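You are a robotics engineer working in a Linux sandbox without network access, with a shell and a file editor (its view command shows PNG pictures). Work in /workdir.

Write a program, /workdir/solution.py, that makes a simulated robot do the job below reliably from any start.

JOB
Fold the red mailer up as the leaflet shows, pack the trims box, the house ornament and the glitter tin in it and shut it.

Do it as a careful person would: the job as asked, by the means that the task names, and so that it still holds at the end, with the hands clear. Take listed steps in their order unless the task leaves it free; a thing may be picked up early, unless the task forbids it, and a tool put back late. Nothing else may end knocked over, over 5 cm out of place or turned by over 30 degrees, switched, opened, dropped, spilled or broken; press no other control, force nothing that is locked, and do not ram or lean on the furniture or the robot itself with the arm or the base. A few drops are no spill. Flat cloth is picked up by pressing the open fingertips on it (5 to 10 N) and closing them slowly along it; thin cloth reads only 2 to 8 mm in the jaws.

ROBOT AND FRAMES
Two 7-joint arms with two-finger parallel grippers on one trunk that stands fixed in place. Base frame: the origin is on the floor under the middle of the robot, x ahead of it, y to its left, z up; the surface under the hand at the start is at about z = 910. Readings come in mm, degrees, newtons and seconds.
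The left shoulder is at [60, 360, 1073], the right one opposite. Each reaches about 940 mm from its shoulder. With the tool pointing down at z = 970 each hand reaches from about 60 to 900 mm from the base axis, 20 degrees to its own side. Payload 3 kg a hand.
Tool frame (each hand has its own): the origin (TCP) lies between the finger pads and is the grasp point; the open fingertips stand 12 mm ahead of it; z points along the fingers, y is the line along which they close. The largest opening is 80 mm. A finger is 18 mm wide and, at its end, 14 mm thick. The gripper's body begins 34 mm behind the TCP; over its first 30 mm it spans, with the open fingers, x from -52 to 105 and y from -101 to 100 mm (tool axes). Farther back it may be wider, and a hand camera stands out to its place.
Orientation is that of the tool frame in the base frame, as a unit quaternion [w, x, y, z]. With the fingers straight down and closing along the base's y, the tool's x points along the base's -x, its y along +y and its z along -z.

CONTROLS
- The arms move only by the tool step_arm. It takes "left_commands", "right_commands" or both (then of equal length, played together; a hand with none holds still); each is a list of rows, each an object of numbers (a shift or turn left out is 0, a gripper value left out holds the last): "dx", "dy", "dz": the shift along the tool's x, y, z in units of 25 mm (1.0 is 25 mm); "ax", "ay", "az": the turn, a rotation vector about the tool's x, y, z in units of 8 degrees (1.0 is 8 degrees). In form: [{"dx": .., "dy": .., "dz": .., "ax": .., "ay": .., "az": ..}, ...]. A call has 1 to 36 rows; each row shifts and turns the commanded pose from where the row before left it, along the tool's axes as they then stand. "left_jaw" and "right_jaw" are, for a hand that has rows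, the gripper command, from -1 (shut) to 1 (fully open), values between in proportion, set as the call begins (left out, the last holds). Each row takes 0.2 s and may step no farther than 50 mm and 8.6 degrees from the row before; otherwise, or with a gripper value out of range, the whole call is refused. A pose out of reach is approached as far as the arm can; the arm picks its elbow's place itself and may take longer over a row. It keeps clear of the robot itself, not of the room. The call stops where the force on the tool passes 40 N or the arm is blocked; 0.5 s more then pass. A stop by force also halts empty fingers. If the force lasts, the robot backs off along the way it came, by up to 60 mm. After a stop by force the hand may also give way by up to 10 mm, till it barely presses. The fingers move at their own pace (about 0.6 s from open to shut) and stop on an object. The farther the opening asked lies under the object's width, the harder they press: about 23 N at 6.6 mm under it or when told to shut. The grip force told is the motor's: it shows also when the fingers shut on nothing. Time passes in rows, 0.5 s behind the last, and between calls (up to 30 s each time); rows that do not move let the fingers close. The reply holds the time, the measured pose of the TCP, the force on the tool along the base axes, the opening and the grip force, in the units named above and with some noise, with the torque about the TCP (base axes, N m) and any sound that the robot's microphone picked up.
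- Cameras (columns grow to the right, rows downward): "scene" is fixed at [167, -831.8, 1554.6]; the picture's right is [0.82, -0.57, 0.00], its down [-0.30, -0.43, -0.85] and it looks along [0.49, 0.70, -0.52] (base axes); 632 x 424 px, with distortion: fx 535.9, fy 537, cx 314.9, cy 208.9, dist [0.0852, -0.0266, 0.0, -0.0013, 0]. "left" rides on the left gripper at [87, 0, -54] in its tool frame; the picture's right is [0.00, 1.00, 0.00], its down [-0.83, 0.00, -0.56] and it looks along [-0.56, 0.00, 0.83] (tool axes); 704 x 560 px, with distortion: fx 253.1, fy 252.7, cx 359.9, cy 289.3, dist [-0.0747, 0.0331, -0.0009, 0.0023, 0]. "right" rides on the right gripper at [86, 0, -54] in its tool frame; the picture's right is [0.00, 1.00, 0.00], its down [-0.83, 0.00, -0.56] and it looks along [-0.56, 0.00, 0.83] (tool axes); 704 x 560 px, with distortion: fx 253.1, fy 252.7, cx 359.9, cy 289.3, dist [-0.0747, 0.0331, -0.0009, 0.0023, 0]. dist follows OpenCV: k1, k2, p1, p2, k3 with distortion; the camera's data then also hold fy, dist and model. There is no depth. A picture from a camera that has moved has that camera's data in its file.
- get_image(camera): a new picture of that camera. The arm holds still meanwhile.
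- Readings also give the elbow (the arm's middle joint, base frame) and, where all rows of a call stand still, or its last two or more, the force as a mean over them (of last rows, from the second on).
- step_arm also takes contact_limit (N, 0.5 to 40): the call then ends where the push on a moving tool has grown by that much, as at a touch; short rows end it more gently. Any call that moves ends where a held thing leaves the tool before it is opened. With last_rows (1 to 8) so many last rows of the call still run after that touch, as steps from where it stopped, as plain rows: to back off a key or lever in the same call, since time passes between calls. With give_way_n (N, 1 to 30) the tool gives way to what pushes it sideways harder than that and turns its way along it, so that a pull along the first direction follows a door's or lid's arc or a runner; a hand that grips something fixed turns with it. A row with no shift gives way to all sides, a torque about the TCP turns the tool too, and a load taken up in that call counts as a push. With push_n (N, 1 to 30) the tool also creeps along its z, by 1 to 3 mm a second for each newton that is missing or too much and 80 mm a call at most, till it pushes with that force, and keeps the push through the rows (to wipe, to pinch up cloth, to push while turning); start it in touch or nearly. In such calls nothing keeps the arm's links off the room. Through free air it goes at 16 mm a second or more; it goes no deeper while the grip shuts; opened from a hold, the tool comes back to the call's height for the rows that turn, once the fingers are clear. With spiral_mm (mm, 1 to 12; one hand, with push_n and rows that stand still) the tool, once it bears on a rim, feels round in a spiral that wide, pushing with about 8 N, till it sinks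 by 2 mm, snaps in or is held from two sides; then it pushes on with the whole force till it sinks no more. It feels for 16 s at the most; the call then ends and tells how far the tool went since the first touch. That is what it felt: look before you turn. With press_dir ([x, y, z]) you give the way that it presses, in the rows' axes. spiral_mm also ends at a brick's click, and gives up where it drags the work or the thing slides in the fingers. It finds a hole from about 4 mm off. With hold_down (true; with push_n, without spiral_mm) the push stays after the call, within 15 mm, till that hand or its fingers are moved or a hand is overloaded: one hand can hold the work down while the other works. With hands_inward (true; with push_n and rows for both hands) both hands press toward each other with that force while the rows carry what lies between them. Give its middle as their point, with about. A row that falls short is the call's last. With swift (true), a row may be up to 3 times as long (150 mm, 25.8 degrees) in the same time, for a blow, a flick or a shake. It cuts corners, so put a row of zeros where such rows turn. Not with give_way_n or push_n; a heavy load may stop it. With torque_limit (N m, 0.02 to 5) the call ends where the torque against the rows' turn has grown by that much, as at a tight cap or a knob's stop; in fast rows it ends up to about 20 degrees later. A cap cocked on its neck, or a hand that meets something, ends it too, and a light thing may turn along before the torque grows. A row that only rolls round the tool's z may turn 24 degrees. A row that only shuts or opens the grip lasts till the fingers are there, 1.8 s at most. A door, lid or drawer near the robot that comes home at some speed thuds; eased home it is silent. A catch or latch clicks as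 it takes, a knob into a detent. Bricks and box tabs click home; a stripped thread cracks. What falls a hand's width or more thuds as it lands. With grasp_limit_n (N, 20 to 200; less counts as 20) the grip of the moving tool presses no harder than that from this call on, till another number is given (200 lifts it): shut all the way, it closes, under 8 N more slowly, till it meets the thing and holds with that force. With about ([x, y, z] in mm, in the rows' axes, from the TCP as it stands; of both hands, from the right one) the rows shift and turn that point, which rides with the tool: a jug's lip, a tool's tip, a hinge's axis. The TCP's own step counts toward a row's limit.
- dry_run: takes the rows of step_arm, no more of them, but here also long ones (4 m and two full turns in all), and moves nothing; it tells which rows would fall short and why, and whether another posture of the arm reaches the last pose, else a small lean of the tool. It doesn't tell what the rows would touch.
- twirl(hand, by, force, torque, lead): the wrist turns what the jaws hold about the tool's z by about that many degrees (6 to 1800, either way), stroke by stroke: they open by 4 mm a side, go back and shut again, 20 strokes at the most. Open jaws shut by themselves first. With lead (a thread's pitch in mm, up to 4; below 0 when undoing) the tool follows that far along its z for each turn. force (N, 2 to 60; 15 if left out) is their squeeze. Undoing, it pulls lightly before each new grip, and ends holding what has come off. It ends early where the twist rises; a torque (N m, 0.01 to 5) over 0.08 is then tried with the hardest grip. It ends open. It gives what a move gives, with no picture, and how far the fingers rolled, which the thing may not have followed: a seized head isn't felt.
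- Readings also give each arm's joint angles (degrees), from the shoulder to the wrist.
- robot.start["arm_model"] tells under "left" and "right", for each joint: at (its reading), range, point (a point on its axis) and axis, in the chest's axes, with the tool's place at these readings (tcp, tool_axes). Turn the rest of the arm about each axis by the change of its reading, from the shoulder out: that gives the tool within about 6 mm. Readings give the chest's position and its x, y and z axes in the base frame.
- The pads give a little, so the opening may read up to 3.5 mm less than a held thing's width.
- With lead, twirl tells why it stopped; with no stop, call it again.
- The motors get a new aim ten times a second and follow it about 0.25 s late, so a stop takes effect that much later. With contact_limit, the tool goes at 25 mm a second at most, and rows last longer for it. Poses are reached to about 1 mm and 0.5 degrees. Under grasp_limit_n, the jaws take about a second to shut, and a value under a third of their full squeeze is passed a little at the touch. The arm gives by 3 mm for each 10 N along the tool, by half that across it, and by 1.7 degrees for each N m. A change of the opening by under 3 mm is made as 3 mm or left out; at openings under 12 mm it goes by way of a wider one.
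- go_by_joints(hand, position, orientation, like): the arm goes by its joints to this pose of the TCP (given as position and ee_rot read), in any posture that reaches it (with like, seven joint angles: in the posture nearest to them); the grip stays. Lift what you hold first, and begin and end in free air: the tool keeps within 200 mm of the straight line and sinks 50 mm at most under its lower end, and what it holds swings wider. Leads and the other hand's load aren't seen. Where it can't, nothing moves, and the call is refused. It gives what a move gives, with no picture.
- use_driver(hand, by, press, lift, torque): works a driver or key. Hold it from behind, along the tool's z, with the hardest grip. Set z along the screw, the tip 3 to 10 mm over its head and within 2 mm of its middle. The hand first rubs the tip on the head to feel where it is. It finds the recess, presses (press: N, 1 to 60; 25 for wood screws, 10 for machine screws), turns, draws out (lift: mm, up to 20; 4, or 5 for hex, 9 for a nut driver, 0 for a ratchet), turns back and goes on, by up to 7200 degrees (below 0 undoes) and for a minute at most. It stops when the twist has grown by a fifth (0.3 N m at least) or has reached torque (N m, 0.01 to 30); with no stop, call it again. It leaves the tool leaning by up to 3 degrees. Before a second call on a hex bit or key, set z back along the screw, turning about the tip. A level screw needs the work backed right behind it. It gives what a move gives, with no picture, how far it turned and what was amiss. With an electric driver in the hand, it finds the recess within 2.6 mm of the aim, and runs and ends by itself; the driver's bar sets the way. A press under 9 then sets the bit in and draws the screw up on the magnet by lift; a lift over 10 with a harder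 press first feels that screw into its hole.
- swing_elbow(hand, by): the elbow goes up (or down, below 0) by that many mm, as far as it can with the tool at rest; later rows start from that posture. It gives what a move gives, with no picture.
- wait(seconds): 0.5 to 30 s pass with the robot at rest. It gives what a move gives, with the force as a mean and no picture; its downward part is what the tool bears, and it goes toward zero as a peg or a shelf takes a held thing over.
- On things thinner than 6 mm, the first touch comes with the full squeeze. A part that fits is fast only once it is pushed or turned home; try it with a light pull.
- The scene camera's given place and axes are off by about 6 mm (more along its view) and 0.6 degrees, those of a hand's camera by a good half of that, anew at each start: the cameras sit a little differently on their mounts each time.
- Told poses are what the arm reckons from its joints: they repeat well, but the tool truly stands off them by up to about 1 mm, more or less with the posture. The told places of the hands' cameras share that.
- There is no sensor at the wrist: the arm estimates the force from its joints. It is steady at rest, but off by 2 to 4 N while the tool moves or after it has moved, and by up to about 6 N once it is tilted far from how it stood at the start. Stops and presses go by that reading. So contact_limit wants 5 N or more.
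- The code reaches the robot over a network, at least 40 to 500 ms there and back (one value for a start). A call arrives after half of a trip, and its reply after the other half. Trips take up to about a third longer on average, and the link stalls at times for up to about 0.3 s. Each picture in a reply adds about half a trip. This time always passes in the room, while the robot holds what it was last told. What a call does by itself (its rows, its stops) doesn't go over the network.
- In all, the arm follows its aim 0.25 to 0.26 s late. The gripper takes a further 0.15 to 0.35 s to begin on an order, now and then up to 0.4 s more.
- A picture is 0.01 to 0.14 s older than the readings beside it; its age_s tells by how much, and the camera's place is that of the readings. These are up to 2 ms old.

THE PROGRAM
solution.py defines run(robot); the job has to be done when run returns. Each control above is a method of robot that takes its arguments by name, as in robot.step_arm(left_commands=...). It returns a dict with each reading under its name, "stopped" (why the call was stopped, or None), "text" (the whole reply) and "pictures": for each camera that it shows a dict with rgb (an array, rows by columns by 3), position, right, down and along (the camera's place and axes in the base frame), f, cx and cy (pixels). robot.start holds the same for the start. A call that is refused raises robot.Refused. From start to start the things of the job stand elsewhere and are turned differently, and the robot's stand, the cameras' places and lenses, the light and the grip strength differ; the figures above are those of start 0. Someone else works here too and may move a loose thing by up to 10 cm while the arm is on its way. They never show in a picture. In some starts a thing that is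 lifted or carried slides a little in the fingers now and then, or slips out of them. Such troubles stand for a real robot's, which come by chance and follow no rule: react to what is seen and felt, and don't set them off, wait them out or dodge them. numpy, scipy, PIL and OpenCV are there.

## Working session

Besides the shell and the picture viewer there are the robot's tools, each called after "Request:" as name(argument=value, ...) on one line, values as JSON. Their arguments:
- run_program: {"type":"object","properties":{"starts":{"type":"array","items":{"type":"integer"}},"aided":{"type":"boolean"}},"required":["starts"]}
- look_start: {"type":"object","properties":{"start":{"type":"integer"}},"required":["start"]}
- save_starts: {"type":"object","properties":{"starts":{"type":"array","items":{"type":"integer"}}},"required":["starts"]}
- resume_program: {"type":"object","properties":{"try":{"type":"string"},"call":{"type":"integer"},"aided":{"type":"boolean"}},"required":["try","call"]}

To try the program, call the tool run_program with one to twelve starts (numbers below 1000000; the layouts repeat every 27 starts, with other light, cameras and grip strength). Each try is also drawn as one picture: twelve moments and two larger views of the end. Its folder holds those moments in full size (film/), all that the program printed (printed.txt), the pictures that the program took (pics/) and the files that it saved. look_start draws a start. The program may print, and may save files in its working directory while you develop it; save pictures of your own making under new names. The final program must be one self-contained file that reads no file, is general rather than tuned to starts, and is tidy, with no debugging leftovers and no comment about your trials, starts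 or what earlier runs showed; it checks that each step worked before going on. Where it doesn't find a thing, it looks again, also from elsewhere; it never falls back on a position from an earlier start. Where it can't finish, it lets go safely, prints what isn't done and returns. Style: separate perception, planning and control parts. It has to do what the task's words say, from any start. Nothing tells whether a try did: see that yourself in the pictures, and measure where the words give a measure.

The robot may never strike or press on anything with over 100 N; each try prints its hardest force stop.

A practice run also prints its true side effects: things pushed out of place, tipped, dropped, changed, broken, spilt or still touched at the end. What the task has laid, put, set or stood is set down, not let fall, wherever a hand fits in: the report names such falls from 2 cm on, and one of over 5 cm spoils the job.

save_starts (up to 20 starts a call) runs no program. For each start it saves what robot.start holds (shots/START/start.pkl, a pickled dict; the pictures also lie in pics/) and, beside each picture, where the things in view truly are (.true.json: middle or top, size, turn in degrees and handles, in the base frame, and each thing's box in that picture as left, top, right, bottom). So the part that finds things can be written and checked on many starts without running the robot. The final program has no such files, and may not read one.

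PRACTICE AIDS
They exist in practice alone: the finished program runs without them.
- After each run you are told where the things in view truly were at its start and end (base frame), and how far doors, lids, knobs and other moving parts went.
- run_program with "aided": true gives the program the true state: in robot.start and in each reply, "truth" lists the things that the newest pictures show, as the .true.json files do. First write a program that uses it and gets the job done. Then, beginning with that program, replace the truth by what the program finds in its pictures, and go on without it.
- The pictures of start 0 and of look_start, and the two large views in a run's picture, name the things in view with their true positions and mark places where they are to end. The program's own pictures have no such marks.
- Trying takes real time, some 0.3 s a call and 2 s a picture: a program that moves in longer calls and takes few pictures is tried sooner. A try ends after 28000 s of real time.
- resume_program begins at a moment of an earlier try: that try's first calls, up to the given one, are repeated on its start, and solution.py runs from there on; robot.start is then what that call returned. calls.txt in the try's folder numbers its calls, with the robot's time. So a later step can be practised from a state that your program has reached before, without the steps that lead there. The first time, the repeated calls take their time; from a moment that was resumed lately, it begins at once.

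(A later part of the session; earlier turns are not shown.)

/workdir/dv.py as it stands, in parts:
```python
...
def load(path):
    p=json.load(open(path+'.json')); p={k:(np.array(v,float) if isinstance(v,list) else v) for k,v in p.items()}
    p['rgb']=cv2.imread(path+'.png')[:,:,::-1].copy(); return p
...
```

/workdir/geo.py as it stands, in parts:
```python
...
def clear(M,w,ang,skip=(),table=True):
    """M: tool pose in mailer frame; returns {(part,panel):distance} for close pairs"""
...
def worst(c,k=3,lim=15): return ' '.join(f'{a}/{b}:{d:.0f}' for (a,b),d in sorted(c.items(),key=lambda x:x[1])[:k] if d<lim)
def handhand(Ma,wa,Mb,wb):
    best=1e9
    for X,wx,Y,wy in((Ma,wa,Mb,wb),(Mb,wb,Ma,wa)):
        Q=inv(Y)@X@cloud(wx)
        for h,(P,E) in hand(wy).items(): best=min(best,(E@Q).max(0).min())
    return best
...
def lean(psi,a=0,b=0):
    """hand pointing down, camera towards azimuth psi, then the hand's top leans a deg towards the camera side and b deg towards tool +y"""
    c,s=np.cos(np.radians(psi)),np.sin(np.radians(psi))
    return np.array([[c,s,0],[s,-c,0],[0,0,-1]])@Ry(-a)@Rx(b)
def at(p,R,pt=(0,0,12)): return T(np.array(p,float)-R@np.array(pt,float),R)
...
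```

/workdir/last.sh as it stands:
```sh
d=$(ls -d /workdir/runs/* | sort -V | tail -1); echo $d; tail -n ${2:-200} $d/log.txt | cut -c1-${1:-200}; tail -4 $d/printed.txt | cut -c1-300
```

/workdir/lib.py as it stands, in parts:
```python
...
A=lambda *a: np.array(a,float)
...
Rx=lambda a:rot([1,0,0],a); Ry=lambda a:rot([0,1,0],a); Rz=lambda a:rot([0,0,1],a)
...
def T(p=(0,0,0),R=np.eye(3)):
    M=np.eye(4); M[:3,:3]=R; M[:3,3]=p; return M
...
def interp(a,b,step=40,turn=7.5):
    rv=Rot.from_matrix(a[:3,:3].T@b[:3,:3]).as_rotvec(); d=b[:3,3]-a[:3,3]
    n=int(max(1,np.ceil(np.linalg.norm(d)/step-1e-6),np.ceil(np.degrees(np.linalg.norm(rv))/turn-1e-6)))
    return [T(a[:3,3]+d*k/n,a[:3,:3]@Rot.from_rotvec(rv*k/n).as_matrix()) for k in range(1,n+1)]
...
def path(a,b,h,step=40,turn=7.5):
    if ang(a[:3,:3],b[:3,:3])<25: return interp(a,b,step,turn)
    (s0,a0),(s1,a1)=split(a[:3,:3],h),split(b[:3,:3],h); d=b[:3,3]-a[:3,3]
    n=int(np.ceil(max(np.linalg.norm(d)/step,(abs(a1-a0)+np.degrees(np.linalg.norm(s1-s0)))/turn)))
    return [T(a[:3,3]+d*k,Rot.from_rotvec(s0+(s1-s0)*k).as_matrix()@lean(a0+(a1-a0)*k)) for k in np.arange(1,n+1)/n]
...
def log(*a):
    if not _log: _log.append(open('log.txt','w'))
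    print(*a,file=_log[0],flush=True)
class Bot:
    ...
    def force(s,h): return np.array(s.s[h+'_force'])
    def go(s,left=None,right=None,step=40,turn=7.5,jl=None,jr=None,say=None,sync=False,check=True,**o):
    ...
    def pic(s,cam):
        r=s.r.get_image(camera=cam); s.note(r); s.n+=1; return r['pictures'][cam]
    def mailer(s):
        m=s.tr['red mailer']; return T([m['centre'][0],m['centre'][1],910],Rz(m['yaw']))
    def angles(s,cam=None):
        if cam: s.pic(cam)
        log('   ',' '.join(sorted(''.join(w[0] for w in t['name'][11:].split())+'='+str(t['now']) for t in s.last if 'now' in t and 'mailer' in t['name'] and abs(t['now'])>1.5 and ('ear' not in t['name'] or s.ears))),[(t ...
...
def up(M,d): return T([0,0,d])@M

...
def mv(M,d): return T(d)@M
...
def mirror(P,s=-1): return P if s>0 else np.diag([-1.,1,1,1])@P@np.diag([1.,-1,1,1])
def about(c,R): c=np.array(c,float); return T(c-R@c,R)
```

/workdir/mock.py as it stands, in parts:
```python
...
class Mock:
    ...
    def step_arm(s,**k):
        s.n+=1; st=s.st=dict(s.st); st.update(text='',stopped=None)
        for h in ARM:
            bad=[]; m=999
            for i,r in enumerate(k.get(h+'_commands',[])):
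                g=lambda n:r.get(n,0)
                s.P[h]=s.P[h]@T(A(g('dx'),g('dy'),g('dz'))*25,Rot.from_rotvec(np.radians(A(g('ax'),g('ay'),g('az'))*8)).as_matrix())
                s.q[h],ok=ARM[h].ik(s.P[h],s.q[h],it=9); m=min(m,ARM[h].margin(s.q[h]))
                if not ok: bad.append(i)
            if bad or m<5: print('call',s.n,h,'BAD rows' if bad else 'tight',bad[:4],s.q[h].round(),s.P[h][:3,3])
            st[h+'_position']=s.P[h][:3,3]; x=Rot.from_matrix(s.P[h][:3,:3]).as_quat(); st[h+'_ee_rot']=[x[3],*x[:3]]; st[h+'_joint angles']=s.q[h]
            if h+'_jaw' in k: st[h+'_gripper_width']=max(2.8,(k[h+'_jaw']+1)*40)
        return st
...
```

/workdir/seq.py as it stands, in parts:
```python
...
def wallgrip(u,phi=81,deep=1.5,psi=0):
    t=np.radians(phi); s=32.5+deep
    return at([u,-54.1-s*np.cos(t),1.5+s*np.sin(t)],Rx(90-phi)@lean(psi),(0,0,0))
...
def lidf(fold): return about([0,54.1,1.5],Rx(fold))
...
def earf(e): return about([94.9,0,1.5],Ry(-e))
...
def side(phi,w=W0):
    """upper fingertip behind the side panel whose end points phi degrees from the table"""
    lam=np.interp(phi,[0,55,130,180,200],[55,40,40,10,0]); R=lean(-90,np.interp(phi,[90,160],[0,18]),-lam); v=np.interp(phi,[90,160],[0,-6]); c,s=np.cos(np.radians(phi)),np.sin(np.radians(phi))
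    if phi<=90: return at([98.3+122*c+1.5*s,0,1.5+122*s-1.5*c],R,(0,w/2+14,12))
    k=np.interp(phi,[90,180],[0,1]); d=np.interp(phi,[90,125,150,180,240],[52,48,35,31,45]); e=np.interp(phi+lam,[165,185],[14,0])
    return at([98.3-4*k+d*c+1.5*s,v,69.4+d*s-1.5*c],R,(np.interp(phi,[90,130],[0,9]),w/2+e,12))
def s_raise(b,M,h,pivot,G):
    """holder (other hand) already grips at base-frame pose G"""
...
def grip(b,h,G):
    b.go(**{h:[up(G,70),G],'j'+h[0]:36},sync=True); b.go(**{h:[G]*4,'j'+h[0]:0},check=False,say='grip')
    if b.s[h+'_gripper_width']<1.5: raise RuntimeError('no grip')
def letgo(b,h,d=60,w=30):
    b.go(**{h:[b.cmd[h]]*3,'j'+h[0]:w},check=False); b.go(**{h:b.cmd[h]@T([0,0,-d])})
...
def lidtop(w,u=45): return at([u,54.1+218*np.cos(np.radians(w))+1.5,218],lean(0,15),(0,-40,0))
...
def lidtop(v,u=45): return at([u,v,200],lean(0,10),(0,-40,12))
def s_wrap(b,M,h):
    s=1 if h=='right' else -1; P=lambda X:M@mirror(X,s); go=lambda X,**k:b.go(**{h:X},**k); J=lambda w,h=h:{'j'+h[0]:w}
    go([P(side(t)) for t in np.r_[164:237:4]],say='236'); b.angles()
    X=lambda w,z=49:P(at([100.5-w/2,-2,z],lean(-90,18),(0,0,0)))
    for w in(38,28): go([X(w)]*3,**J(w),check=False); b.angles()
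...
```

Request:
resume_program(try="068_start2", call=224, aided=true)

```text
start 2: the program ran to its end; ended at 404 s after 11 calls; force stops 0; side effects: mailer right side is still touched; mailer right inner is still touched; mailer flap is still touched; mailer right roll is still touched; picture: runs/072_start2/film.png
truly, at the start (base frame, mm): red mailer middle [630.0, 126.0, 911.0], turned -92.0 degrees; trims box middle [798.0, -95.0, 919.0], turned 25.0 degrees; red mailer inside top [634.0, 126.0, 913.0], turned -92.0 degrees; house ornament middle [500.0, -160.0, 919.0], turned -166.0 degrees; glitter tin middle [640.0, -185.0, 919.0], turned -36.0 degrees; red door gable middle [502.0, -350.0, 975.0], turned -135.0 degrees; window wall middle [442.0, -290.0, 949.0], turned -135.0 degrees; window wall middle [472.0, -320.0, 949.0], turned -135.0 degrees; snowy tree middle [565.0, -257.0, 957.0], turned -90.0 degrees; blue window gable middle [531.0, -380.0, 975.0], turned -135.0 degrees; red mailer left front ear middle [546.0, 248.0, 911.0], turned to -0.0 degrees (shut 90.0, open 0.0); red mailer front wall middle [542.0, 129.0, 911.0], turned to 0.0 degrees (shut 90.0, open 0.0); snowy tree middle [618.0, -310.0, 957.0], turned -90.0 degrees; red mailer left outer wall middle [633.0, 259.0, 911.0], turned to -0.0 degrees (shut 90.0, open 0.0); wall holder middle [487.0, -335.0, 919.0], turned -135.0 degrees; red mailer left wall top middle [634.0, 296.0, 911.0], turned to 0.0 degrees (shut 90.0, open 0.0)
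truly, at the end (base frame, mm): red mailer middle [542.0, 117.0, 911.0], turned -82.0 degrees; trims box middle [798.0, -95.0, 919.0], turned 25.0 degrees; red mailer inside top [546.0, 118.0, 913.0], turned -82.0 degrees; house ornament middle [500.0, -160.0, 919.0], turned -167.0 degrees; glitter tin middle [640.0, -185.0, 919.0], turned -36.0 degrees; red mailer right inner wall middle [555.0, 26.0, 946.0], turned to 90.3 degrees (shut 90.0, open 0.0); red mailer right outer wall middle [556.0, 20.0, 946.0], turned to 89.8 degrees (shut 90.0, open 0.0); red mailer right wall top middle [556.0, 23.0, 980.0], turned to 90.1 degrees (shut 90.0, open 0.0); red mailer right front ear middle [525.0, 18.0, 945.0], turned to 89.5 degrees (shut 90.0, open 0.0); red mailer tuck flap middle [583.0, 123.0, 1114.0], turned to 1.5 degrees (shut 90.0, open 0.0); red mailer right lid wing middle [607.0, 13.0, 1032.0], turned to -0.8 degrees (shut 90.0, open 0.0); red mailer lid middle [590.0, 124.0, 1032.0], turned to 3.2 degrees (shut 90.0, open 0.0); red mailer back wall middle [595.0, 125.0, 946.0], turned to 91.1 degrees (shut 90.0, open 0.0); red mailer front wall middle [487.0, 109.0, 945.0], turned to 87.8 degrees (shut 90.0, open 0.0); red mailer left lid wing middle [569.0, 234.0, 1031.0], turned to 11.6 degrees (shut 90.0, open 0.0); red mailer left front ear middle [495.0, 214.0, 945.0], turned to 70.1 degrees (shut 90.0, open 0.0)
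truly, parts that move: red mailer left front ear turns from 90 (shut) to 0 (open) degrees: -0 at the start, -0 to 70.1 on the way, 70.1 at the end; red mailer front wall turns from 90 (shut) to 0 (open) degrees: 0 at the start, 0 to 87.8 on the way, 87.8 at the end; red mailer left outer wall turns from 90 (shut) to 0 (open) degrees: -0 at the start, -0 to -0 on the way, -0 at the end; red mailer left wall top turns from 90 (shut) to 0 (open) degrees: 0 at the start, 0 to 0 on the way, 0 at the end; red mailer right inner wall turns from 90 (shut) to 0 (open) degrees: 108.9 at the start, 90.3 to 110.7 on the way, 90.3 at the end; red mailer right outer wall turns from 90 (shut) to 0 (open) degrees: 89.9 at the start, 89.8 to 90 on the way, 89.8 at the end; red mailer right wall top turns from 90 (shut) to 0 (open) degrees: 69.4 at the start, 69.3 to 90.1 on the way, 90.1 at the end; red mailer right front ear turns from 90 (shut) to 0 (open) degrees: 89.5 at the start, 89.5 to 89.5 on the way, 89.5 at the end
```

```bash
cd /workdir; bash last.sh | cut -c1-130
```

```text
/workdir/runs/072_start2
13.3
#2 t=391.0 ask 8.6 r p[555.2  22.2 951.6] e[ 0.4 -0.6 -3.1] 1.6 F[0.2 0.  0.5] w9.2 
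    bw=91.2 fw=85.5 l=3.1 llw=11.6 riw=110.7 row=90.0 rwt=69.3 [([542.0, 117.0, 912.0], -82.0, 0)]
4.2
#3 t=392.4 12 r p[555.4  22.3 951.5] e[ 0.6 -0.5  5.3] 1.4 F[-3.  -3.3 14.5] w9.4 
    bw=91.2 fw=85.5 l=3.2 llw=11.6 riw=110.4 row=90.0 rwt=69.4 [([542.0, 117.0, 911.0], -82.0, 0)]
#4 t=393.7 17 r p[555.5  22.4 951.3] e[ 0.7 -0.4 10.1] 1.3 F[-3.6 -3.3 23.2] w9.7 
    bw=91.2 fw=85.5 l=3.2 llw=11.6 riw=109.4 row=89.9 rwt=70.2 [([542.0, 117.0, 911.0], -82.0, 0)]
#5 t=395.1 19 r p[555.5  22.5 951.2] e[ 0.7 -0.3 12. ] 1.2 F[-4.6 -4.6 26.9] w9.7 
    bw=91.2 fw=85.5 l=3.2 llw=11.6 riw=108.6 row=89.9 rwt=70.8 [([542.0, 117.0, 911.0], -82.0, 0)]
#6 t=396.4 19 r p[556.   22.5 948.9] e[ 1.2 -0.3  9.7] 1.4 F[-4.  -3.2 23.2] w9.7  heard: click, click
    bw=91.1 fw=85.8 l=3.4 llw=11.6 riw=90.3 row=89.8 rwt=90.1 [([542.0, 117.0, 911.0], -82.0, 0)]
#7 t=397.8 12 r p[556.   22.5 949. ] e[ 1.2 -0.3  2.8] 1.5 F[-1.  -0.2 10.5] w9.7 
    bw=91.1 fw=87.7 l=3.3 llw=11.6 riw=90.3 row=89.9 rwt=90.1 [([542.0, 117.0, 911.0], -82.0, 0)]
#8 t=399.2 15 r p[556.   22.5 949. ] e[ 1.2 -0.3  5.8] 1.4 F[-2.3 -1.3 15.7] w9.7 
    bw=91.1 fw=87.7 l=3.3 llw=11.6 riw=90.3 row=89.8 rwt=90.1 [([542.0, 117.0, 911.0], -82.0, 0)]
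#9 t=400.6 17 r p[556.   22.6 948.9] e[ 1.2 -0.2  7.7] 1.4 F[-3.1 -2.1 19.3] w9.7 
    bw=91.1 fw=87.8 l=3.4 llw=11.6 riw=90.3 row=89.9 rwt=90.1 [([542.0, 117.0, 911.0], -82.0, 0)]
#10 t=402.0 19 r p[556.1  22.7 948.9] e[ 1.3 -0.1  9.7] 1.4 F[-3.8 -2.9 23.6] w9.7 
    bw=91.1 fw=87.8 l=3.4 llw=11.6 riw=90.3 row=89.9 rwt=90.1 [([542.0, 117.0, 911.0], -82.0, 0)]
#11 t=403.4 7 r p[555.1  22.1 949.1] e[ 0.3 -0.7 -2.1] 1.7 F[0.6 0.1 2.6] w9.7 
    bw=91.1 fw=87.8 l=3.2 llw=11.6 riw=90.3 row=89.8 rwt=90.1 [([542.0, 117.0, 911.0], -82.0, 0)]
```

```bash
cd /workdir
cat >> seq.py <<'E'
def s_lock(b,M,h):
    s=1 if h=='right' else -1; P=lambda X:M@mirror(X,s); go=lambda X,**k:b.go(**{h:X},**k); J=lambda w,h=h:{'j'+h[0]:w}; wd=lambda:b.s[h+'_gripper_width']
    X=lambda w,z=46:P(at([100.5-w/2,-3,z],lean(-90,9),(0,0,0)))
    go([X(14)]*3,**J(18),check=False); b.angles()
    for i in range(10):
        if i: go([X(11)]*2,**J(wd()+5),check=False)
        go([X(11)]*4,**J(7.5),check=False,say='pinch'); b.angles()
        if wd()<11: break
    for k in range(4):
        go([X(11,42)]*2,**J(14),check=False); go([X(11,42)]*4,**J(8.6),check=False,say='light'); b.angles()
        if wd()>9.9: continue
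        z=34
        for i in range(8):
            go([X(11,z)]*3,check=False,say='press'); b.angles(); f=b.force(h)[2]
            if 'click' in b.s['text']: break
            z-=np.clip((31-f)/2.,-2,6)
        done='click' in b.s['text']
        go([X(11,41)]*3,check=False,say='ease'); b.angles()
        if done or 'click' in b.s['text']: return
    raise RuntimeError('no click')
def repress(e,back,w=87,r=28):
    c,s=np.cos(np.radians(e)),np.sin(np.radians(e))
    if back: return at((lidf(w)@earf(e)@[94.9+r,54.1+49,0,1])[:3],lean(-90,37,-10),(-9,54,12))
    return at((about([0,-54.1,1.5],Rx(-w))@earf(e)@[94.9+r+4,-54.1-45,0,1])[:3],lean(-90,-3,-15),(9,54,12))
E
cat > t7.py <<'E'
from seq import *; import geo
from geo import clear,worst,handhand
G=wallgrip(58,87.5)
for back in (1,0):
  for e in (55,70,90,120,140,162):
    X=mirror(repress(e,back)); ang=dict(fw=87.5,bw=87,row=90,rwt=90,riw=90,rfe=90,rbe=90,llw=11,lbe=max(e,70) if back else 90,lfe=70 if back else max(e,70))
    print(back,e,X[:3,3],worst(clear(X,80,ang),5),'hh %.0f'%handhand(X,80,G,3))
print(worst(clear(G,3,ang),6))
E
python3 t7.py
```

```text
1 55 [-167.5   26.    48.1] f-/lbe:1 f-b/lbe:4 body/lfe:11 box/llw:13 f+/liw:15 hh 79
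1 70 [-161.1   22.2   48.3] f-/lbe:-5 f-b/lbe:4 body/lfe:9 box/llw:10 f-b/lfe:12 hh 72
1 90 [-151.7   20.    48.4] f-/lbe:-0 f-b/lbe:5 body/lfe:8 box/llw:10 f-b/lfe:11 hh 63
1 120 [-137.5   23.    48.3] f-/lbe:0 box/llw:7 body/lfe:8 f-b/lbe:9 f-b/lfe:13 hh 49
1 140 [-129.7   28.9   48. ] f-/lbe:0 box/llw:3 body/lfe:10 f-b/lbe:10 f-/bw:10 hh 41
1 162 [-124.    37.9   47.5] box/llw:-4 f-/lbe:0 f-/bw:5 f-b/lbe:9 f-b/bw:13 hh 35
0 55 [-169.7  -22.3   44.9] f-/lfe:1 f-b/lfe:10 f+/liw:13 hh 76
0 70 [-162.5  -18.1   45.1] f-/lfe:-4 f-b/lfe:6 f+/liw:13 hh 69
0 90 [-151.7  -15.6   45.3] f-/lfe:-0 f-b/lfe:6 box/llw:9 f+/liw:13 f-/lbe:13 hh 58
0 120 [-135.5  -19.2   45.1] f-/lfe:0 f-b/lfe:4 box/llw:11 f+/liw:12 hh 43
0 140 [-126.6  -25.9   44.7] f-/lfe:0 f-b/lfe:4 f+/liw:12 hh 35
0 162 [-120.2  -36.3   44.2] f-/lfe:-0 f-b/lfe:3 f-/fw:8 f-b/fw:10 f+/liw:12 hh 31
f-/fw:-0 body/fw:0 f+/fw:0 f-b/fw:0 f+b/fw:0 box/fw:11
```

```bash
cd /workdir; cat >> seq.py <<'E'
def repress(e,back,w=87,r=28):
    if back: return at((lidf(w)@earf(e)@[94.9+r,54.1+49,0,1])[:3],lean(-90,np.interp(e,[100,150],[37,42]),-10),(-9,54,12))
    return at((about([0,-54.1,1.5],Rx(-w))@earf(e)@[94.9+r+4,-54.1-45,0,1])[:3],lean(-90,-3,-15),(9,54,12))
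def s_side2(b,M,h):
    s=1 if h=='right' else -1; o='left' if s>0 else 'right'; P=lambda X:M@mirror(X,s); Q=lambda X:M@mirror(X,-s); U=M[:3,0]*s; oth=lambda X,**k:b.go(**{o:X},**k); go=lambda X,**k:b.go(**{h:X},**k); J=lambda w,h=h:{'j'+h[0]:w}
    G=Q(wallgrip(58,87.5)); grip(b,o,G); b.angles(o)
    for back in(1,0):
        X=mv(repress(70,back),A(18,0,0))
        go([P(mv(X,A(25,-15*back,45))),P(X)],**J(80),sync=True); b.angles(h)
        go([P(repress(e,back)) for e in np.r_[62:163:5]],say='162'); b.angles()
        go([P(repress(e,back)) for e in np.r_[155:60:-8]]+[P(X),P(mv(X,A(25,-15*back,45)))]); b.angles(h)
    log('== raise',b.n); s_raise(b,M,h,100,G)
    go([P(side(t)) for t in np.r_[68:152:4,152]],say='152'); b.angles()
    letgo(b,o,w=20); oth(mv(b.cmd[o],-U*120+A(0,0,40)))
    go([P(side(t)) for t in (156,160)]); s_wrap(b,M,h); s_lock(b,M,h); letgo(b,h); b.angles(h)
E
cat > solution.py <<'E'
import sys; sys.path.insert(0,'/workdir')
from seq import *
def run(robot):
    b=Bot(robot); b.ears=True; M=T([545,117.3,910],Rz(-82)); h='right'
    X=lambda w,z=49:M@at([100.5-w/2,-2,z],lean(-90,18),(0,0,0))
    for w in(38,28): b.go(right=[X(w)]*3,jr=w,check=False); b.angles()
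    s_lock(b,M,h); letgo(b,h); Q=lambda X:M@mirror(X)
    b.go(left=[Q(lidtop(86)),Q(up(lidtop(86),55)),Q(mv(lidtop(86),A(150,-100,55)))]); b.angles('right'); M=b.mailer(); log('== side2',b.n)
    s_side2(b,M,'left')
E
python3 mock.py /workdir/runs/068_start2/st033.pkl 2>&1 | tail -5
```

```text
    s_lock(b,M,h); letgo(b,h); Q=lambda X:M@mirror(X)
    ~~~~~~^^^^^^^
  File "/workdir/seq.py", line 306, in s_lock
    raise RuntimeError('no click')
RuntimeError: no click
```

```bash
cd /workdir; sed -i "s/st.update(text='',stopped=None)/st.update(text='click',stopped=None)/" mock.py; python3 mock.py /workdir/runs/068_start2/st033.pkl 2>&1 | tail -5
```

```text
ok 39 calls
```

Request:
resume_program(try="068_start2", call=206, aided=true)

```text
start 2: the program ran to its end; ended at 501 s after 85 calls; force stops 0; side effects: mailer left dust is still touched; picture: runs/073_start2/film.png
truly, at the start (base frame, mm): red mailer middle [630.0, 126.0, 911.0], turned -92.0 degrees; trims box middle [798.0, -95.0, 919.0], turned 25.0 degrees; red mailer inside top [634.0, 126.0, 913.0], turned -92.0 degrees; house ornament middle [500.0, -160.0, 919.0], turned -166.0 degrees; glitter tin middle [640.0, -185.0, 919.0], turned -36.0 degrees; red door gable middle [502.0, -350.0, 975.0], turned -135.0 degrees; window wall middle [442.0, -290.0, 949.0], turned -135.0 degrees; window wall middle [472.0, -320.0, 949.0], turned -135.0 degrees; snowy tree middle [565.0, -257.0, 957.0], turned -90.0 degrees; blue window gable middle [531.0, -380.0, 975.0], turned -135.0 degrees; red mailer left front ear middle [546.0, 248.0, 911.0], turned to -0.0 degrees (shut 90.0, open 0.0); red mailer front wall middle [542.0, 129.0, 911.0], turned to 0.0 degrees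 (shut 90.0, open 0.0); snowy tree middle [618.0, -310.0, 957.0], turned -90.0 degrees; red mailer left outer wall middle [633.0, 259.0, 911.0], turned to -0.0 degrees (shut 90.0, open 0.0); wall holder middle [487.0, -335.0, 919.0], turned -135.0 degrees; red mailer left wall top middle [634.0, 296.0, 911.0], turned to 0.0 degrees (shut 90.0, open 0.0)
truly, at the end (base frame, mm): red mailer middle [553.0, 114.0, 911.0], turned -83.0 degrees; trims box middle [798.0, -95.0, 919.0], turned 25.0 degrees; house ornament middle [500.0, -160.0, 919.0], turned -167.0 degrees; glitter tin middle [640.0, -185.0, 919.0], turned -36.0 degrees; red mailer left wall top middle [542.0, 209.0, 980.0], turned to 82.3 degrees (shut 90.0, open 0.0); red mailer left lid wing middle [575.0, 200.0, 1032.0], turned to 101.1 degrees (shut 90.0, open 0.0); red mailer left front ear middle [511.0, 205.0, 944.0], turned to 89.5 degrees (shut 90.0, open 0.0); red mailer left inner wall middle [542.0, 205.0, 947.0], turned to 97.4 degrees (shut 90.0, open 0.0); red mailer left outer wall middle [541.0, 212.0, 946.0], turned to 89.6 degrees (shut 90.0, open 0.0); red mailer front wall middle [499.0, 108.0, 945.0], turned to 89.1 degrees (shut 90.0, open 0.0); red mailer right wall top middle [564.0, 20.0, 980.0], turned to 82.1 degrees (shut 90.0, open 0.0); red mailer lid middle [609.0, 121.0, 1032.0], turned to -0.2 degrees (shut 90.0, open 0.0); red mailer right lid wing middle [623.0, 10.0, 1032.0], turned to -0.8 degrees (shut 90.0, open 0.0); red mailer back wall middle [607.0, 121.0, 946.0], turned to 89.0 degrees (shut 90.0, open 0.0); red mailer right outer wall middle [565.0, 17.0, 946.0], turned to 89.6 degrees (shut 90.0, open 0.0); red mailer right inner wall middle [564.0, 24.0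, 947.0], turned to 97.2 degrees (shut 90.0, open 0.0)
truly, parts that move: red mailer left front ear turns from 90 (shut) to 0 (open) degrees: -0 at the start, -0 to 162.2 on the way, 89.5 at the end; red mailer front wall turns from 90 (shut) to 0 (open) degrees: 0 at the start, 0 to 90 on the way, 89.1 at the end; red mailer left outer wall turns from 90 (shut) to 0 (open) degrees: -0 at the start, -0 to 90.4 on the way, 89.6 at the end; red mailer left wall top turns from 90 (shut) to 0 (open) degrees: 0 at the start, -0.1 to 99.3 on the way, 82.3 at the end; red mailer left back ear turns from 90 (shut) to 0 (open) degrees: 70.2 at the start, 69.7 to 156.1 on the way, 89.5 at the end; red mailer right lid wing turns from 90 (shut) to 0 (open) degrees: -0.9 at the start, -0.9 to -0.8 on the way, -0.8 at the end; red mailer right front ear turns from 90 (shut) to 0 (open) degrees: 72 at the start, 72 to 90 on the way, 89.5 at the end; red mailer left lid wing turns from 90 (shut) to 0 (open) degrees: 11.4 at the start, 10.6 to 165.4 on the way, 101.1 at the end
```

```bash
cd /workdir; bash last.sh | cut -c1-170
```

```text
/workdir/runs/073_start2
    bw=91.1 fw=86.2 l=3.2 llw=11.5 rbe=89.5 rfe=89.5 riw=44.1 row=89.7 rwt=97.7 tf=1.6 [([542.0, 117.0, 911.0], -81.0, 0)]
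    bw=91.1 fw=86.2 l=3.0 llw=11.5 rbe=89.6 rfe=89.6 riw=55.6 row=90.0 rwt=98.4 tf=1.6 [([542.0, 116.0, 912.0], -80.0, 0)]
    bw=91.1 fw=86.2 l=1.9 llw=11.5 rbe=89.5 rfe=89.5 riw=63.0 row=89.7 rwt=98.0 tf=1.6 [([539.0, 113.0, 911.0], -79.0, 0)]
#4 t=358.2 pinch r p[555.3  23.2 957.4] e[0.  0.4 1.4] 0.5 F[0.8 2.1 3.7] w19.8 
    bw=91.1 fw=86.1 l=1.9 llw=11.5 rbe=89.5 rfe=89.4 riw=69.8 row=89.2 rwt=93.4 [([539.0, 113.0, 911.0], -80.0, 0)]
#6 t=362.4 pinch r p[555.8  22.5 956.5] e[ 0.5 -0.3  0.5] 0.5 F[0.2 1.2 2.3] w18.9 
    bw=91.1 fw=86.0 l=2.3 llw=11.5 rbe=89.6 rfe=89.6 riw=78.8 row=90.0 rwt=86.1 [([540.0, 112.0, 911.0], -80.0, 0)]
#8 t=366.7 pinch r p[555.2  22.3 956. ] e[-0.1 -0.5  0. ] 0.4 F[1.5 1.7 1.8] w16.8 
    bw=91.1 fw=85.8 l=2.7 llw=11.5 rbe=89.8 rfe=89.8 riw=88.8 row=90.3 rwt=79.0 [([541.0, 113.0, 912.0], -81.0, 0)]
#10 t=370.4 pinch r p[556.   22.1 955.6] e[ 0.7 -0.7 -0.4] 0.3 F[1.8 0.2 0.9] w14.7 
    bw=91.1 fw=85.7 l=3.3 llw=11.5 rbe=89.8 rfe=89.9 riw=97.6 row=90.3 rwt=73.5 [([543.0, 114.0, 912.0], -81.0, 0)]
#12 t=374.6 pinch r p[555.6  21.4 955.5] e[ 0.3 -1.4 -0.5] 0.3 F[ 0.9 -0.4  0.8] w10.1 
    bw=91.1 fw=85.6 l=3.2 llw=11.6 rbe=90.0 rfe=90.0 riw=109.6 row=90.3 rwt=68.8 [([542.0, 115.0, 912.0], -82.0, 0)]
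#14 t=378.4 light r p[555.8  21.2 951.5] e[ 0.5 -1.6 -0.5] 0.5 F[1.  1.4 2.8] w9.2 
    bw=91.1 fw=85.5 l=3.6 llw=11.6 rbe=89.6 rfe=89.6 riw=109.8 row=90.0 rwt=70.2 [([543.0, 116.0, 912.0], -82.0, 0)]
#15 t=380.1 press r p[555.9  21.5 950.6] e[ 0.6 -1.3  6.6] 0.4 F[ 0.4 -1.  13.8] w9.4 
    bw=91.1 fw=85.5 l=3.7 llw=11.6 rbe=89.7 rfe=89.7 riw=102.4 row=90.2 rwt=77.9 [([543.0, 116.0, 911.0], -82.0, 0)]
#16 t=381.6 press r p[555.9  21.7 950.1] e[ 0.6 -1.1 12.1] 0.4 F[-4.7 -3.9 24.5] w9.4  heard: click, click
    bw=91.1 fw=86.9 l=3.8 llw=11.6 rbe=89.9 rfe=89.9 riw=98.6 row=90.3 rwt=81.7 [([543.0, 116.0, 911.0], -82.0, 0)]
#17 t=383.1 ease r p[555.8  21.7 950.2] e[ 0.5 -1.1 -0.8] 0.4 F[0.4 1.4 0.8] w9.4 
    bw=91.1 fw=87.4 l=3.6 llw=11.6 rbe=89.8 rfe=89.8 riw=98.4 row=90.2 rwt=81.9 [([543.0, 116.0, 911.0], -82.0, 0)]
    bw=91.1 fw=87.8 llw=11.6 rbe=89.5 rfe=89.5 riw=97.4 row=89.6 rwt=81.9 [([543.0, 116.0, 911.0], -82.0, 0)]
== side2 23
#26 t=397.1 grip r p[496.   50.8 945.3] e[-0.  -0.  -0.2] 0.3 F[0.6 0.4 3.2] w2.8 
    bw=91.1 fw=88.7 lbe=69.7 lfe=70.1 rbe=89.5 rfe=89.5 riw=97.4 row=89.6 rwt=81.9 [([543.0, 115.0, 912.0], -82.0, 1)]
    fw=88.7 lbe=69.7 lfe=70.1 rbe=89.5 rfe=89.5 riw=97.4 row=89.6 rwt=81.9 [([543.0, 115.0, 913.0], -82.0, 1)]
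#32 t=407.7 162 l p[562.9 244.  956.3] e[-0.7 -0.1 -0.5] 0.2 F[-6.   1.3 -2.8] w79.8 
    fw=87.6 lbe=156.1 lfe=70.1 llw=10.6 rbe=89.5 rfe=89.5 riw=97.4 row=89.6 rwt=82.0 [([545.0, 114.0, 912.0], -83.0, 0)]
    fw=87.7 lfe=70.1 llw=11.3 rbe=89.5 rfe=89.5 riw=97.4 row=89.6 rwt=82.0 [([543.0, 115.0, 912.0], -82.0, 0)]
    fw=87.7 lbe=83.5 lfe=70.1 rbe=89.5 rfe=89.5 riw=97.4 row=89.6 rwt=82.0 [([543.0, 115.0, 912.0], -82.0, 0)]
#40 t=422.9 162 l p[490.  230.1 954.4] e[-0.3  0.1  0.2] 0.1 F[ 0.2  2.6 -0.6] w80.0 
    fw=87.8 lbe=83.5 lfe=162.2 rbe=89.5 rfe=89.5 riw=97.4 row=89.6 rwt=82.0 [([542.0, 115.0, 912.0], -82.0, 0)]
    fw=87.8 lfe=86.1 llw=11.3 rbe=89.5 rfe=89.5 riw=97.4 row=89.6 rwt=82.0 [([543.0, 115.0, 912.0], -82.0, 0)]
== raise 43
#47 t=434.0 roll r p[498.4  32.  959.9] e[-0.4  0.7 -0.4] 0.3 F[-0.8  2.6  1.1] w2.8 
    bw=89.6 fw=87.8 rbe=89.5 rfe=89.5 riw=97.4 row=89.6 rwt=82.0 [([544.0, 105.0, 954.0], -82.0, 26)]
#50 t=437.1 under l p[ 510.7  349.7 1002.2] e[ 0.6 -0.2 -0. ] 0.3 F[-0.4  0.6 -0.8] w49.9 
#52 t=441.6 unroll l p[ 517.5  303.1 1005.5] e[ 0.8  0.1 -0.1] 0.4 F[-3.4 -0.3 -1. ] w49.9 r p[495.7  51.7 945.3] e[-0.3  0.9 -0.2] 0.5 F[0.5 1.1 0.5] w2.8 
    fw=88.0 lfe=86.1 liw=6.3 llw=11.3 low=59.6 lwt=7.0 rbe=89.5 rfe=89.5 riw=97.4 row=89.6 rwt=82.0 [([543.0, 116.0, 912.0], -82.0, 0)]
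#54 t=447.3 152 l p[533.7 212.7 998.4] e[ 0.2 -0.1  1.3] 0.4 F[-1.5  2.2  4.1] w50.1 
    fw=87.6 lbe=89.7 lfe=89.7 liw=13.0 llw=165.3 low=90.2 lwt=51.8 rfe=89.5 riw=97.3 row=89.6 rwt=82.0 [([543.0, 116.0, 912.0], -83.0, 0)]
#63 t=460.4 236 l p[528.6 207.5 958.4] e[-0.3 -0.8  0.5] 0.4 F[-2.8  0.2  3.3] w50.1 
    bw=87.3 fw=87.8 lbe=89.8 lfe=89.8 liw=51.1 llw=107.9 low=90.3 lwt=99.3 rfe=89.5 rwt=82.0 [([543.0, 113.0, 911.0], -83.0, 0)]
    bw=87.3 fw=87.8 lbe=89.4 lfe=89.4 liw=43.9 llw=125.0 low=89.2 lwt=98.0 rwt=82.0 [([539.0, 113.0, 911.0], -86.0, 0)]
    bw=87.3 fw=87.8 lbe=89.4 lfe=89.4 liw=54.2 llw=117.9 low=89.2 lwt=98.2 rfe=89.5 rwt=82.0 [([539.0, 114.0, 912.0], -87.0, 0)]
    bw=87.4 fw=87.8 lbe=89.4 lfe=89.4 liw=66.5 llw=120.2 low=89.2 lwt=95.9 rfe=89.5 rwt=82.0 [([537.0, 117.0, 911.0], -86.0, 0)]
#67 t=467.8 pinch l p[526.8 209.  957.9] e[-0.  -0.7  1.9] 0.8 F[-4.8 -1.   6.6] w18.2 
    bw=87.4 fw=87.8 lbe=89.4 lfe=89.4 liw=78.8 llw=118.9 low=89.2 lwt=86.9 rfe=89.5 rwt=82.0 [([539.0, 118.0, 911.0], -85.0, 0)]
#69 t=472.7 pinch l p[526.7 208.7 959.3] e[-0.1 -1.   3.3] 2.0 F[-3.7  1.6  0.2] w14.5 
    bw=87.6 fw=87.8 lbe=89.4 lfe=89.4 liw=94.3 llw=112.6 low=89.2 lwt=76.5 rfe=89.5 rwt=82.0 [([542.0, 116.0, 912.0], -84.0, 0)]
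#71 t=477.4 pinch l p[527.2 208.9 959. ] e[ 0.4 -0.8  3. ] 1.7 F[-0.8  1.3  2. ] w11.7 
    bw=87.7 fw=87.9 lbe=89.5 lfe=89.5 liw=104.7 llw=112.8 low=89.9 lwt=70.3 rfe=89.5 rwt=82.0 [([544.0, 116.0, 912.0], -83.0, 0)]
#73 t=481.3 pinch l p[527.  208.9 958.7] e[ 0.2 -0.8  2.7] 1.7 F[-0.6  0.3 -1.3] w10.1 
    bw=87.7 fw=87.9 lbe=89.5 lfe=89.5 liw=108.6 llw=109.4 low=89.8 lwt=69.5 rfe=89.5 rwt=82.1 [([546.0, 115.0, 912.0], -83.0, 0)]
#75 t=485.8 light l p[527.1 209.7 951.9] e[ 0.3  0.  -0.1] 0.2 F[-1.8 -1.2  0.9] w10.3 
    bw=87.8 fw=87.9 lbe=89.5 lfe=89.5 liw=108.9 llw=111.8 low=89.9 lwt=69.4 rfe=89.5 rwt=82.1 [([549.0, 117.0, 912.0], -83.0, 0)]
#77 t=489.1 light l p[527.2 209.6 951.9] e[ 0.4 -0.1 -0.1] 0.3 F[-4.1  0.5 -0.7] w10.3 
    bw=87.8 fw=87.9 lbe=89.5 lfe=89.5 liw=109.1 llw=111.0 low=89.9 lwt=69.4 rfe=89.5 rwt=82.1 [([549.0, 116.0, 912.0], -83.0, 0)]
#79 t=493.4 light l p[527.2 209.7 951.8] e[ 0.4  0.  -0.2] 0.4 F[-4.1  1.7 -0.1] w9.4 
    bw=87.7 fw=87.7 lbe=89.5 lfe=89.5 liw=107.1 llw=110.6 low=89.9 lwt=73.0 rfe=89.5 row=89.6 rwt=82.1 [([552.0, 117.0, 912.0], -82.0, 0)]
#80 t=494.9 press l p[527.7 209.3 950.3] e[ 0.9 -0.4  6.3] 0.2 F[-4.2  2.6 13.8] w9.4  heard: click, click
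    bw=88.3 fw=88.8 lbe=89.5 lfe=89.5 liw=98.0 llw=110.9 low=89.7 lwt=82.3 rfe=89.5 rwt=82.1 [([552.0, 116.0, 911.0], -82.0, 0)]
#81 t=496.5 ease l p[526.8 209.9 951. ] e[-0.   0.2  0. ] 0.3 F[-3.1 -0.2 -0.3] w9.4 
    bw=88.5 fw=88.9 lbe=89.5 lfe=89.5 liw=98.0 llw=111.2 low=89.7 lwt=82.3 rfe=89.5 rwt=82.1 [([551.0, 117.0, 912.0], -82.0, 0)]
    fw=89.1 lbe=89.5 lfe=89.5 liw=97.4 llw=101.1 low=89.6 lwt=82.3 rfe=89.5 rwt=82.1 [([553.0, 114.0, 911.0], -83.0, 0)]
```

```bash
cd /workdir; cat > solution.py <<'E'
import sys; sys.path.insert(0,'/workdir')
from seq import *
def run(robot):
    b=Bot(robot); b.ears=False; h='left'; go=lambda X,**k:b.go(left=X,**k)
    X=b.cmd[h]
    for z in(7,12,15,16,16,16,0): go([up(X,-z)]*3,check=False,say=str(z)); b.angles()
    letgo(b,h); b.angles(h); b.pic('scene')
E
```

```text
(no output)
```

Request:
resume_program(try="073_start2", call=287, aided=true)

```text
start 2: the program ran to its end; ended at 513 s after 12 calls; force stops 0; side effects: mailer left dust is still touched; picture: runs/074_start2/film.png
truly, at the start (base frame, mm): red mailer middle [630.0, 126.0, 911.0], turned -92.0 degrees; trims box middle [798.0, -95.0, 919.0], turned 25.0 degrees; red mailer inside top [634.0, 126.0, 913.0], turned -92.0 degrees; house ornament middle [500.0, -160.0, 919.0], turned -166.0 degrees; glitter tin middle [640.0, -185.0, 919.0], turned -36.0 degrees; red door gable middle [502.0, -350.0, 975.0], turned -135.0 degrees; window wall middle [442.0, -290.0, 949.0], turned -135.0 degrees; window wall middle [472.0, -320.0, 949.0], turned -135.0 degrees; snowy tree middle [565.0, -257.0, 957.0], turned -90.0 degrees; blue window gable middle [531.0, -380.0, 975.0], turned -135.0 degrees; red mailer left front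 ear middle [546.0, 248.0, 911.0], turned to -0.0 degrees (shut 90.0, open 0.0); red mailer front wall middle [542.0, 129.0, 911.0], turned to 0.0 degrees (shut 90.0, open 0.0); snowy tree middle [618.0, -310.0, 957.0], turned -90.0 degrees; red mailer left outer wall middle [633.0, 259.0, 911.0], turned to -0.0 degrees (shut 90.0, open 0.0); wall holder middle [487.0, -335.0, 919.0], turned -135.0 degrees; red mailer left wall top middle [634.0, 296.0, 911.0], turned to 0.0 degrees (shut 90.0, open 0.0)
truly, at the end (base frame, mm): red mailer middle [552.0, 114.0, 911.0], turned -83.0 degrees; trims box middle [798.0, -95.0, 919.0], turned 25.0 degrees; house ornament middle [500.0, -160.0, 919.0], turned -167.0 degrees; glitter tin middle [640.0, -185.0, 919.0], turned -36.0 degrees; red mailer left wall top middle [541.0, 209.0, 980.0], turned to 89.3 degrees (shut 90.0, open 0.0); red mailer left lid wing middle [574.0, 200.0, 1032.0], turned to 100.1 degrees (shut 90.0, open 0.0); red mailer left front ear middle [511.0, 205.0, 944.0], turned to 89.5 degrees (shut 90.0, open 0.0); red mailer left inner wall middle [542.0, 205.0, 946.0], turned to 90.1 degrees (shut 90.0, open 0.0); red mailer left outer wall middle [541.0, 212.0, 946.0], turned to 89.6 degrees (shut 90.0, open 0.0); red mailer front wall middle [498.0, 108.0, 945.0], turned to 89.3 degrees (shut 90.0, open 0.0); red mailer right wall top middle [564.0, 20.0, 980.0], turned to 82.1 degrees (shut 90.0, open 0.0); red mailer lid middle [608.0, 121.0, 1032.0], turned to -0.2 degrees (shut 90.0, open 0.0); red mailer right lid wing middle [622.0, 10.0, 1032.0], turned to -0.8 degrees (shut 90.0, open 0.0); red mailer back wall middle [607.0, 121.0, 946.0], turned to 89.0 degrees (shut 90.0, open 0.0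); red mailer right outer wall middle [564.0, 16.0, 946.0], turned to 89.6 degrees (shut 90.0, open 0.0); red mailer right inner wall middle [563.0, 23.0, 947.0], turned to 97.2 degrees (shut 90.0, open 0.0)
truly, parts that move: red mailer left front ear turns from 90 (shut) to 0 (open) degrees: -0 at the start, -0 to 162.2 on the way, 89.5 at the end; red mailer front wall turns from 90 (shut) to 0 (open) degrees: 0 at the start, 0 to 89.3 on the way, 89.3 at the end; red mailer left outer wall turns from 90 (shut) to 0 (open) degrees: -0 at the start, -0 to 90.4 on the way, 89.6 at the end; red mailer left wall top turns from 90 (shut) to 0 (open) degrees: 0 at the start, 0 to 99.3 on the way, 89.3 at the end; red mailer right outer wall turns from 90 (shut) to 0 (open) degrees: 90.3 at the start, 88.9 to 90.3 on the way, 89.6 at the end; red mailer right wall top turns from 90 (shut) to 0 (open) degrees: 98.8 at the start, 68.8 to 98.8 on the way, 82.1 at the end; red mailer right inner wall turns from 90 (shut) to 0 (open) degrees: 52.9 at the start, 44.1 to 109.8 on the way, 97.2 at the end; red mailer right front ear turns from 90 (shut) to 0 (open) degrees: 89.9 at the start, 89.3 to 90 on the way, 89.5 at the end
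```

```bash
cd /workdir; bash last.sh | cut -c1-170
```

```text
/workdir/runs/074_start2
#1 t=498.0 7 l p[527.  209.5 950.1] e[ 0.5 -0.5  6.2] 0.2 F[-5.9  2.7 13.9] w9.4 
    bw=88.6 fw=89.0 liw=97.8 llw=111.4 low=89.7 lwt=82.5 rwt=82.1 [([551.0, 116.0, 911.0], -82.0, 0)]
#2 t=499.6 12 l p[527.1 209.3 949.3] e[ 0.6 -0.7 10.4] 0.2 F[-9.   5.4 24.9] w9.7 
    bw=88.8 fw=89.1 liw=91.9 llw=112.0 low=89.8 lwt=88.5 rwt=82.1 [([551.0, 116.0, 911.0], -82.0, 0)]
#3 t=501.1 15 l p[527.2 209.4 949.2] e[ 0.7 -0.6 13.3] 0.2 F[-9.   5.6 30.6] w9.4 
    bw=88.8 fw=89.2 liw=90.6 llw=112.0 low=89.7 lwt=89.8 rwt=82.1 [([551.0, 116.0, 912.0], -82.0, 0)]
#4 t=502.6 16 l p[527.3 209.3 949.2] e[ 0.8 -0.7 14.3] 0.3 F[-9.5  5.8 32.8] w9.7 
    bw=88.8 fw=89.2 liw=90.3 llw=112.0 low=89.8 lwt=90.1 rwt=82.1 [([551.0, 116.0, 912.0], -82.0, 0)]
#5 t=504.2 16 l p[527.4 209.3 949.1] e[ 0.9 -0.7 14.2] 0.3 F[-9.4  5.3 32.9] w9.7 
    bw=88.8 fw=89.3 liw=90.2 llw=112.0 low=89.8 lwt=90.2 rwt=82.1 [([552.0, 116.0, 912.0], -82.0, 0)]
#6 t=505.8 16 l p[527.4 209.2 949.1] e[ 0.9 -0.8 14.2] 0.3 F[-9.   5.7 33.1] w9.7 
    bw=88.8 fw=89.3 liw=90.1 llw=112.0 low=89.8 lwt=90.3 rwt=82.1 [([552.0, 116.0, 912.0], -82.0, 0)]
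#7 t=507.3 0 l p[526.4 209.5 950.8] e[-0.1 -0.5 -0.1] 0.0 F[-0.7  1.5 -1.3] w9.4 
    bw=88.9 fw=89.3 liw=90.1 llw=111.9 low=89.6 lwt=90.3 rwt=82.1 [([551.0, 116.0, 913.0], -82.0, 0)]
    fw=89.3 liw=90.1 llw=100.1 low=89.6 lwt=89.3 rwt=82.1 [([552.0, 114.0, 912.0], -83.0, 0)]
```

```bash
cd /workdir; python3 - <<'E'
import json,glob
seen={}
for n in (0,2,5,11):
  for f in glob.glob(f'shots/{n}/pics/*.true.json'):
    d=json.load(open(f))
    L=d if isinstance(d,list) else d.get('things',d)
    for t in L:
        if t['name'] not in seen and ('mailer' not in t['name'] or 'inside' in t['name'] or t['name'] in('red mailer','red mailer lid')): seen[t['name']]=t; print(t)
E
```

```text
{'name': 'red mailer', 'centre': [593.0, 109.0, 911.0], 'size': [196.0, 108.0, 3.0], 'yaw': -66.0, 'tilt': 0, 'foot_top_z': [910.0, 913.0], 'box': [184, 193, 284, 241]}
{'name': 'trims box', 'centre': [669.0, -227.0, 919.0], 'size': [50.0, 80.0, 18.0], 'yaw': 82.0, 'tilt': 0, 'foot_top_z': [910.0, 928.0], 'box': [328, 264, 379, 298]}
{'name': 'red mailer inside', 'top': [596.0, 110.0, 913.0], 'size': [152.0, 81.0], 'yaw': -66.0}
{'name': 'house ornament', 'centre': [480.0, -78.0, 919.0], 'size': [50.0, 75.0, 18.0], 'yaw': -33.0, 'tilt': 0, 'foot_top_z': [910.0, 928.0], 'box': [209, 259, 240, 292]}
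{'name': 'glitter tin', 'centre': [473.0, -224.0, 919.0], 'size': [52.0, 52.0, 18.0], 'yaw': 100.0, 'tilt': 0, 'foot_top_z': [910.0, 928.0], 'box': [244, 307, 276, 337]}
{'name': 'snowy tree', 'centre': [568.0, -360.0, 957.0], 'size': [36.0, 36.0, 95.0], 'yaw': -90.0, 'tilt': 0, 'foot_top_z': [910.0, 1005.0], 'box': [343, 306, 367, 357]}
{'name': 'blue window gable', 'centre': [481.0, -430.0, 975.0], 'size': [88.0, 6.0, 118.0], 'yaw': -135.0, 'tilt': 0, 'foot_top_z': [916.0, 1034.0], 'box': [329, 345, 344, 425]}
{'name': 'red door gable', 'centre': [452.0, -400.0, 975.0], 'size': [88.0, 6.0, 118.0], 'yaw': -135.0, 'tilt': 0, 'foot_top_z': [916.0, 1034.0], 'box': [298, 340, 315, 425]}
{'name': 'window wall', 'centre': [422.0, -370.0, 949.0], 'size': [96.0, 6.0, 66.0], 'yaw': -135.0, 'tilt': 0, 'foot_top_z': [916.0, 982.0], 'box': [266, 338, 288, 422]}
{'name': 'red mailer lid', 'centre': [753.0, 179.0, 911.0], 'moves': 'turns', 'axis': [0.4, -0.92, 0.0], 'pivot': [705.0, 158.0, 911.0], 'now': -0.0, 'shut_open': [90.0, 0.0], 'box': [238, 167, 321, 203]}
{'name': 'wall holder', 'centre': [487.0, -335.0, 919.0], 'size': [116.0, 165.0, 18.0], 'yaw': -135.0, 'tilt': 0, 'foot_top_z': [910.0, 928.0], 'box': [232, 297, 327, 365]}
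```

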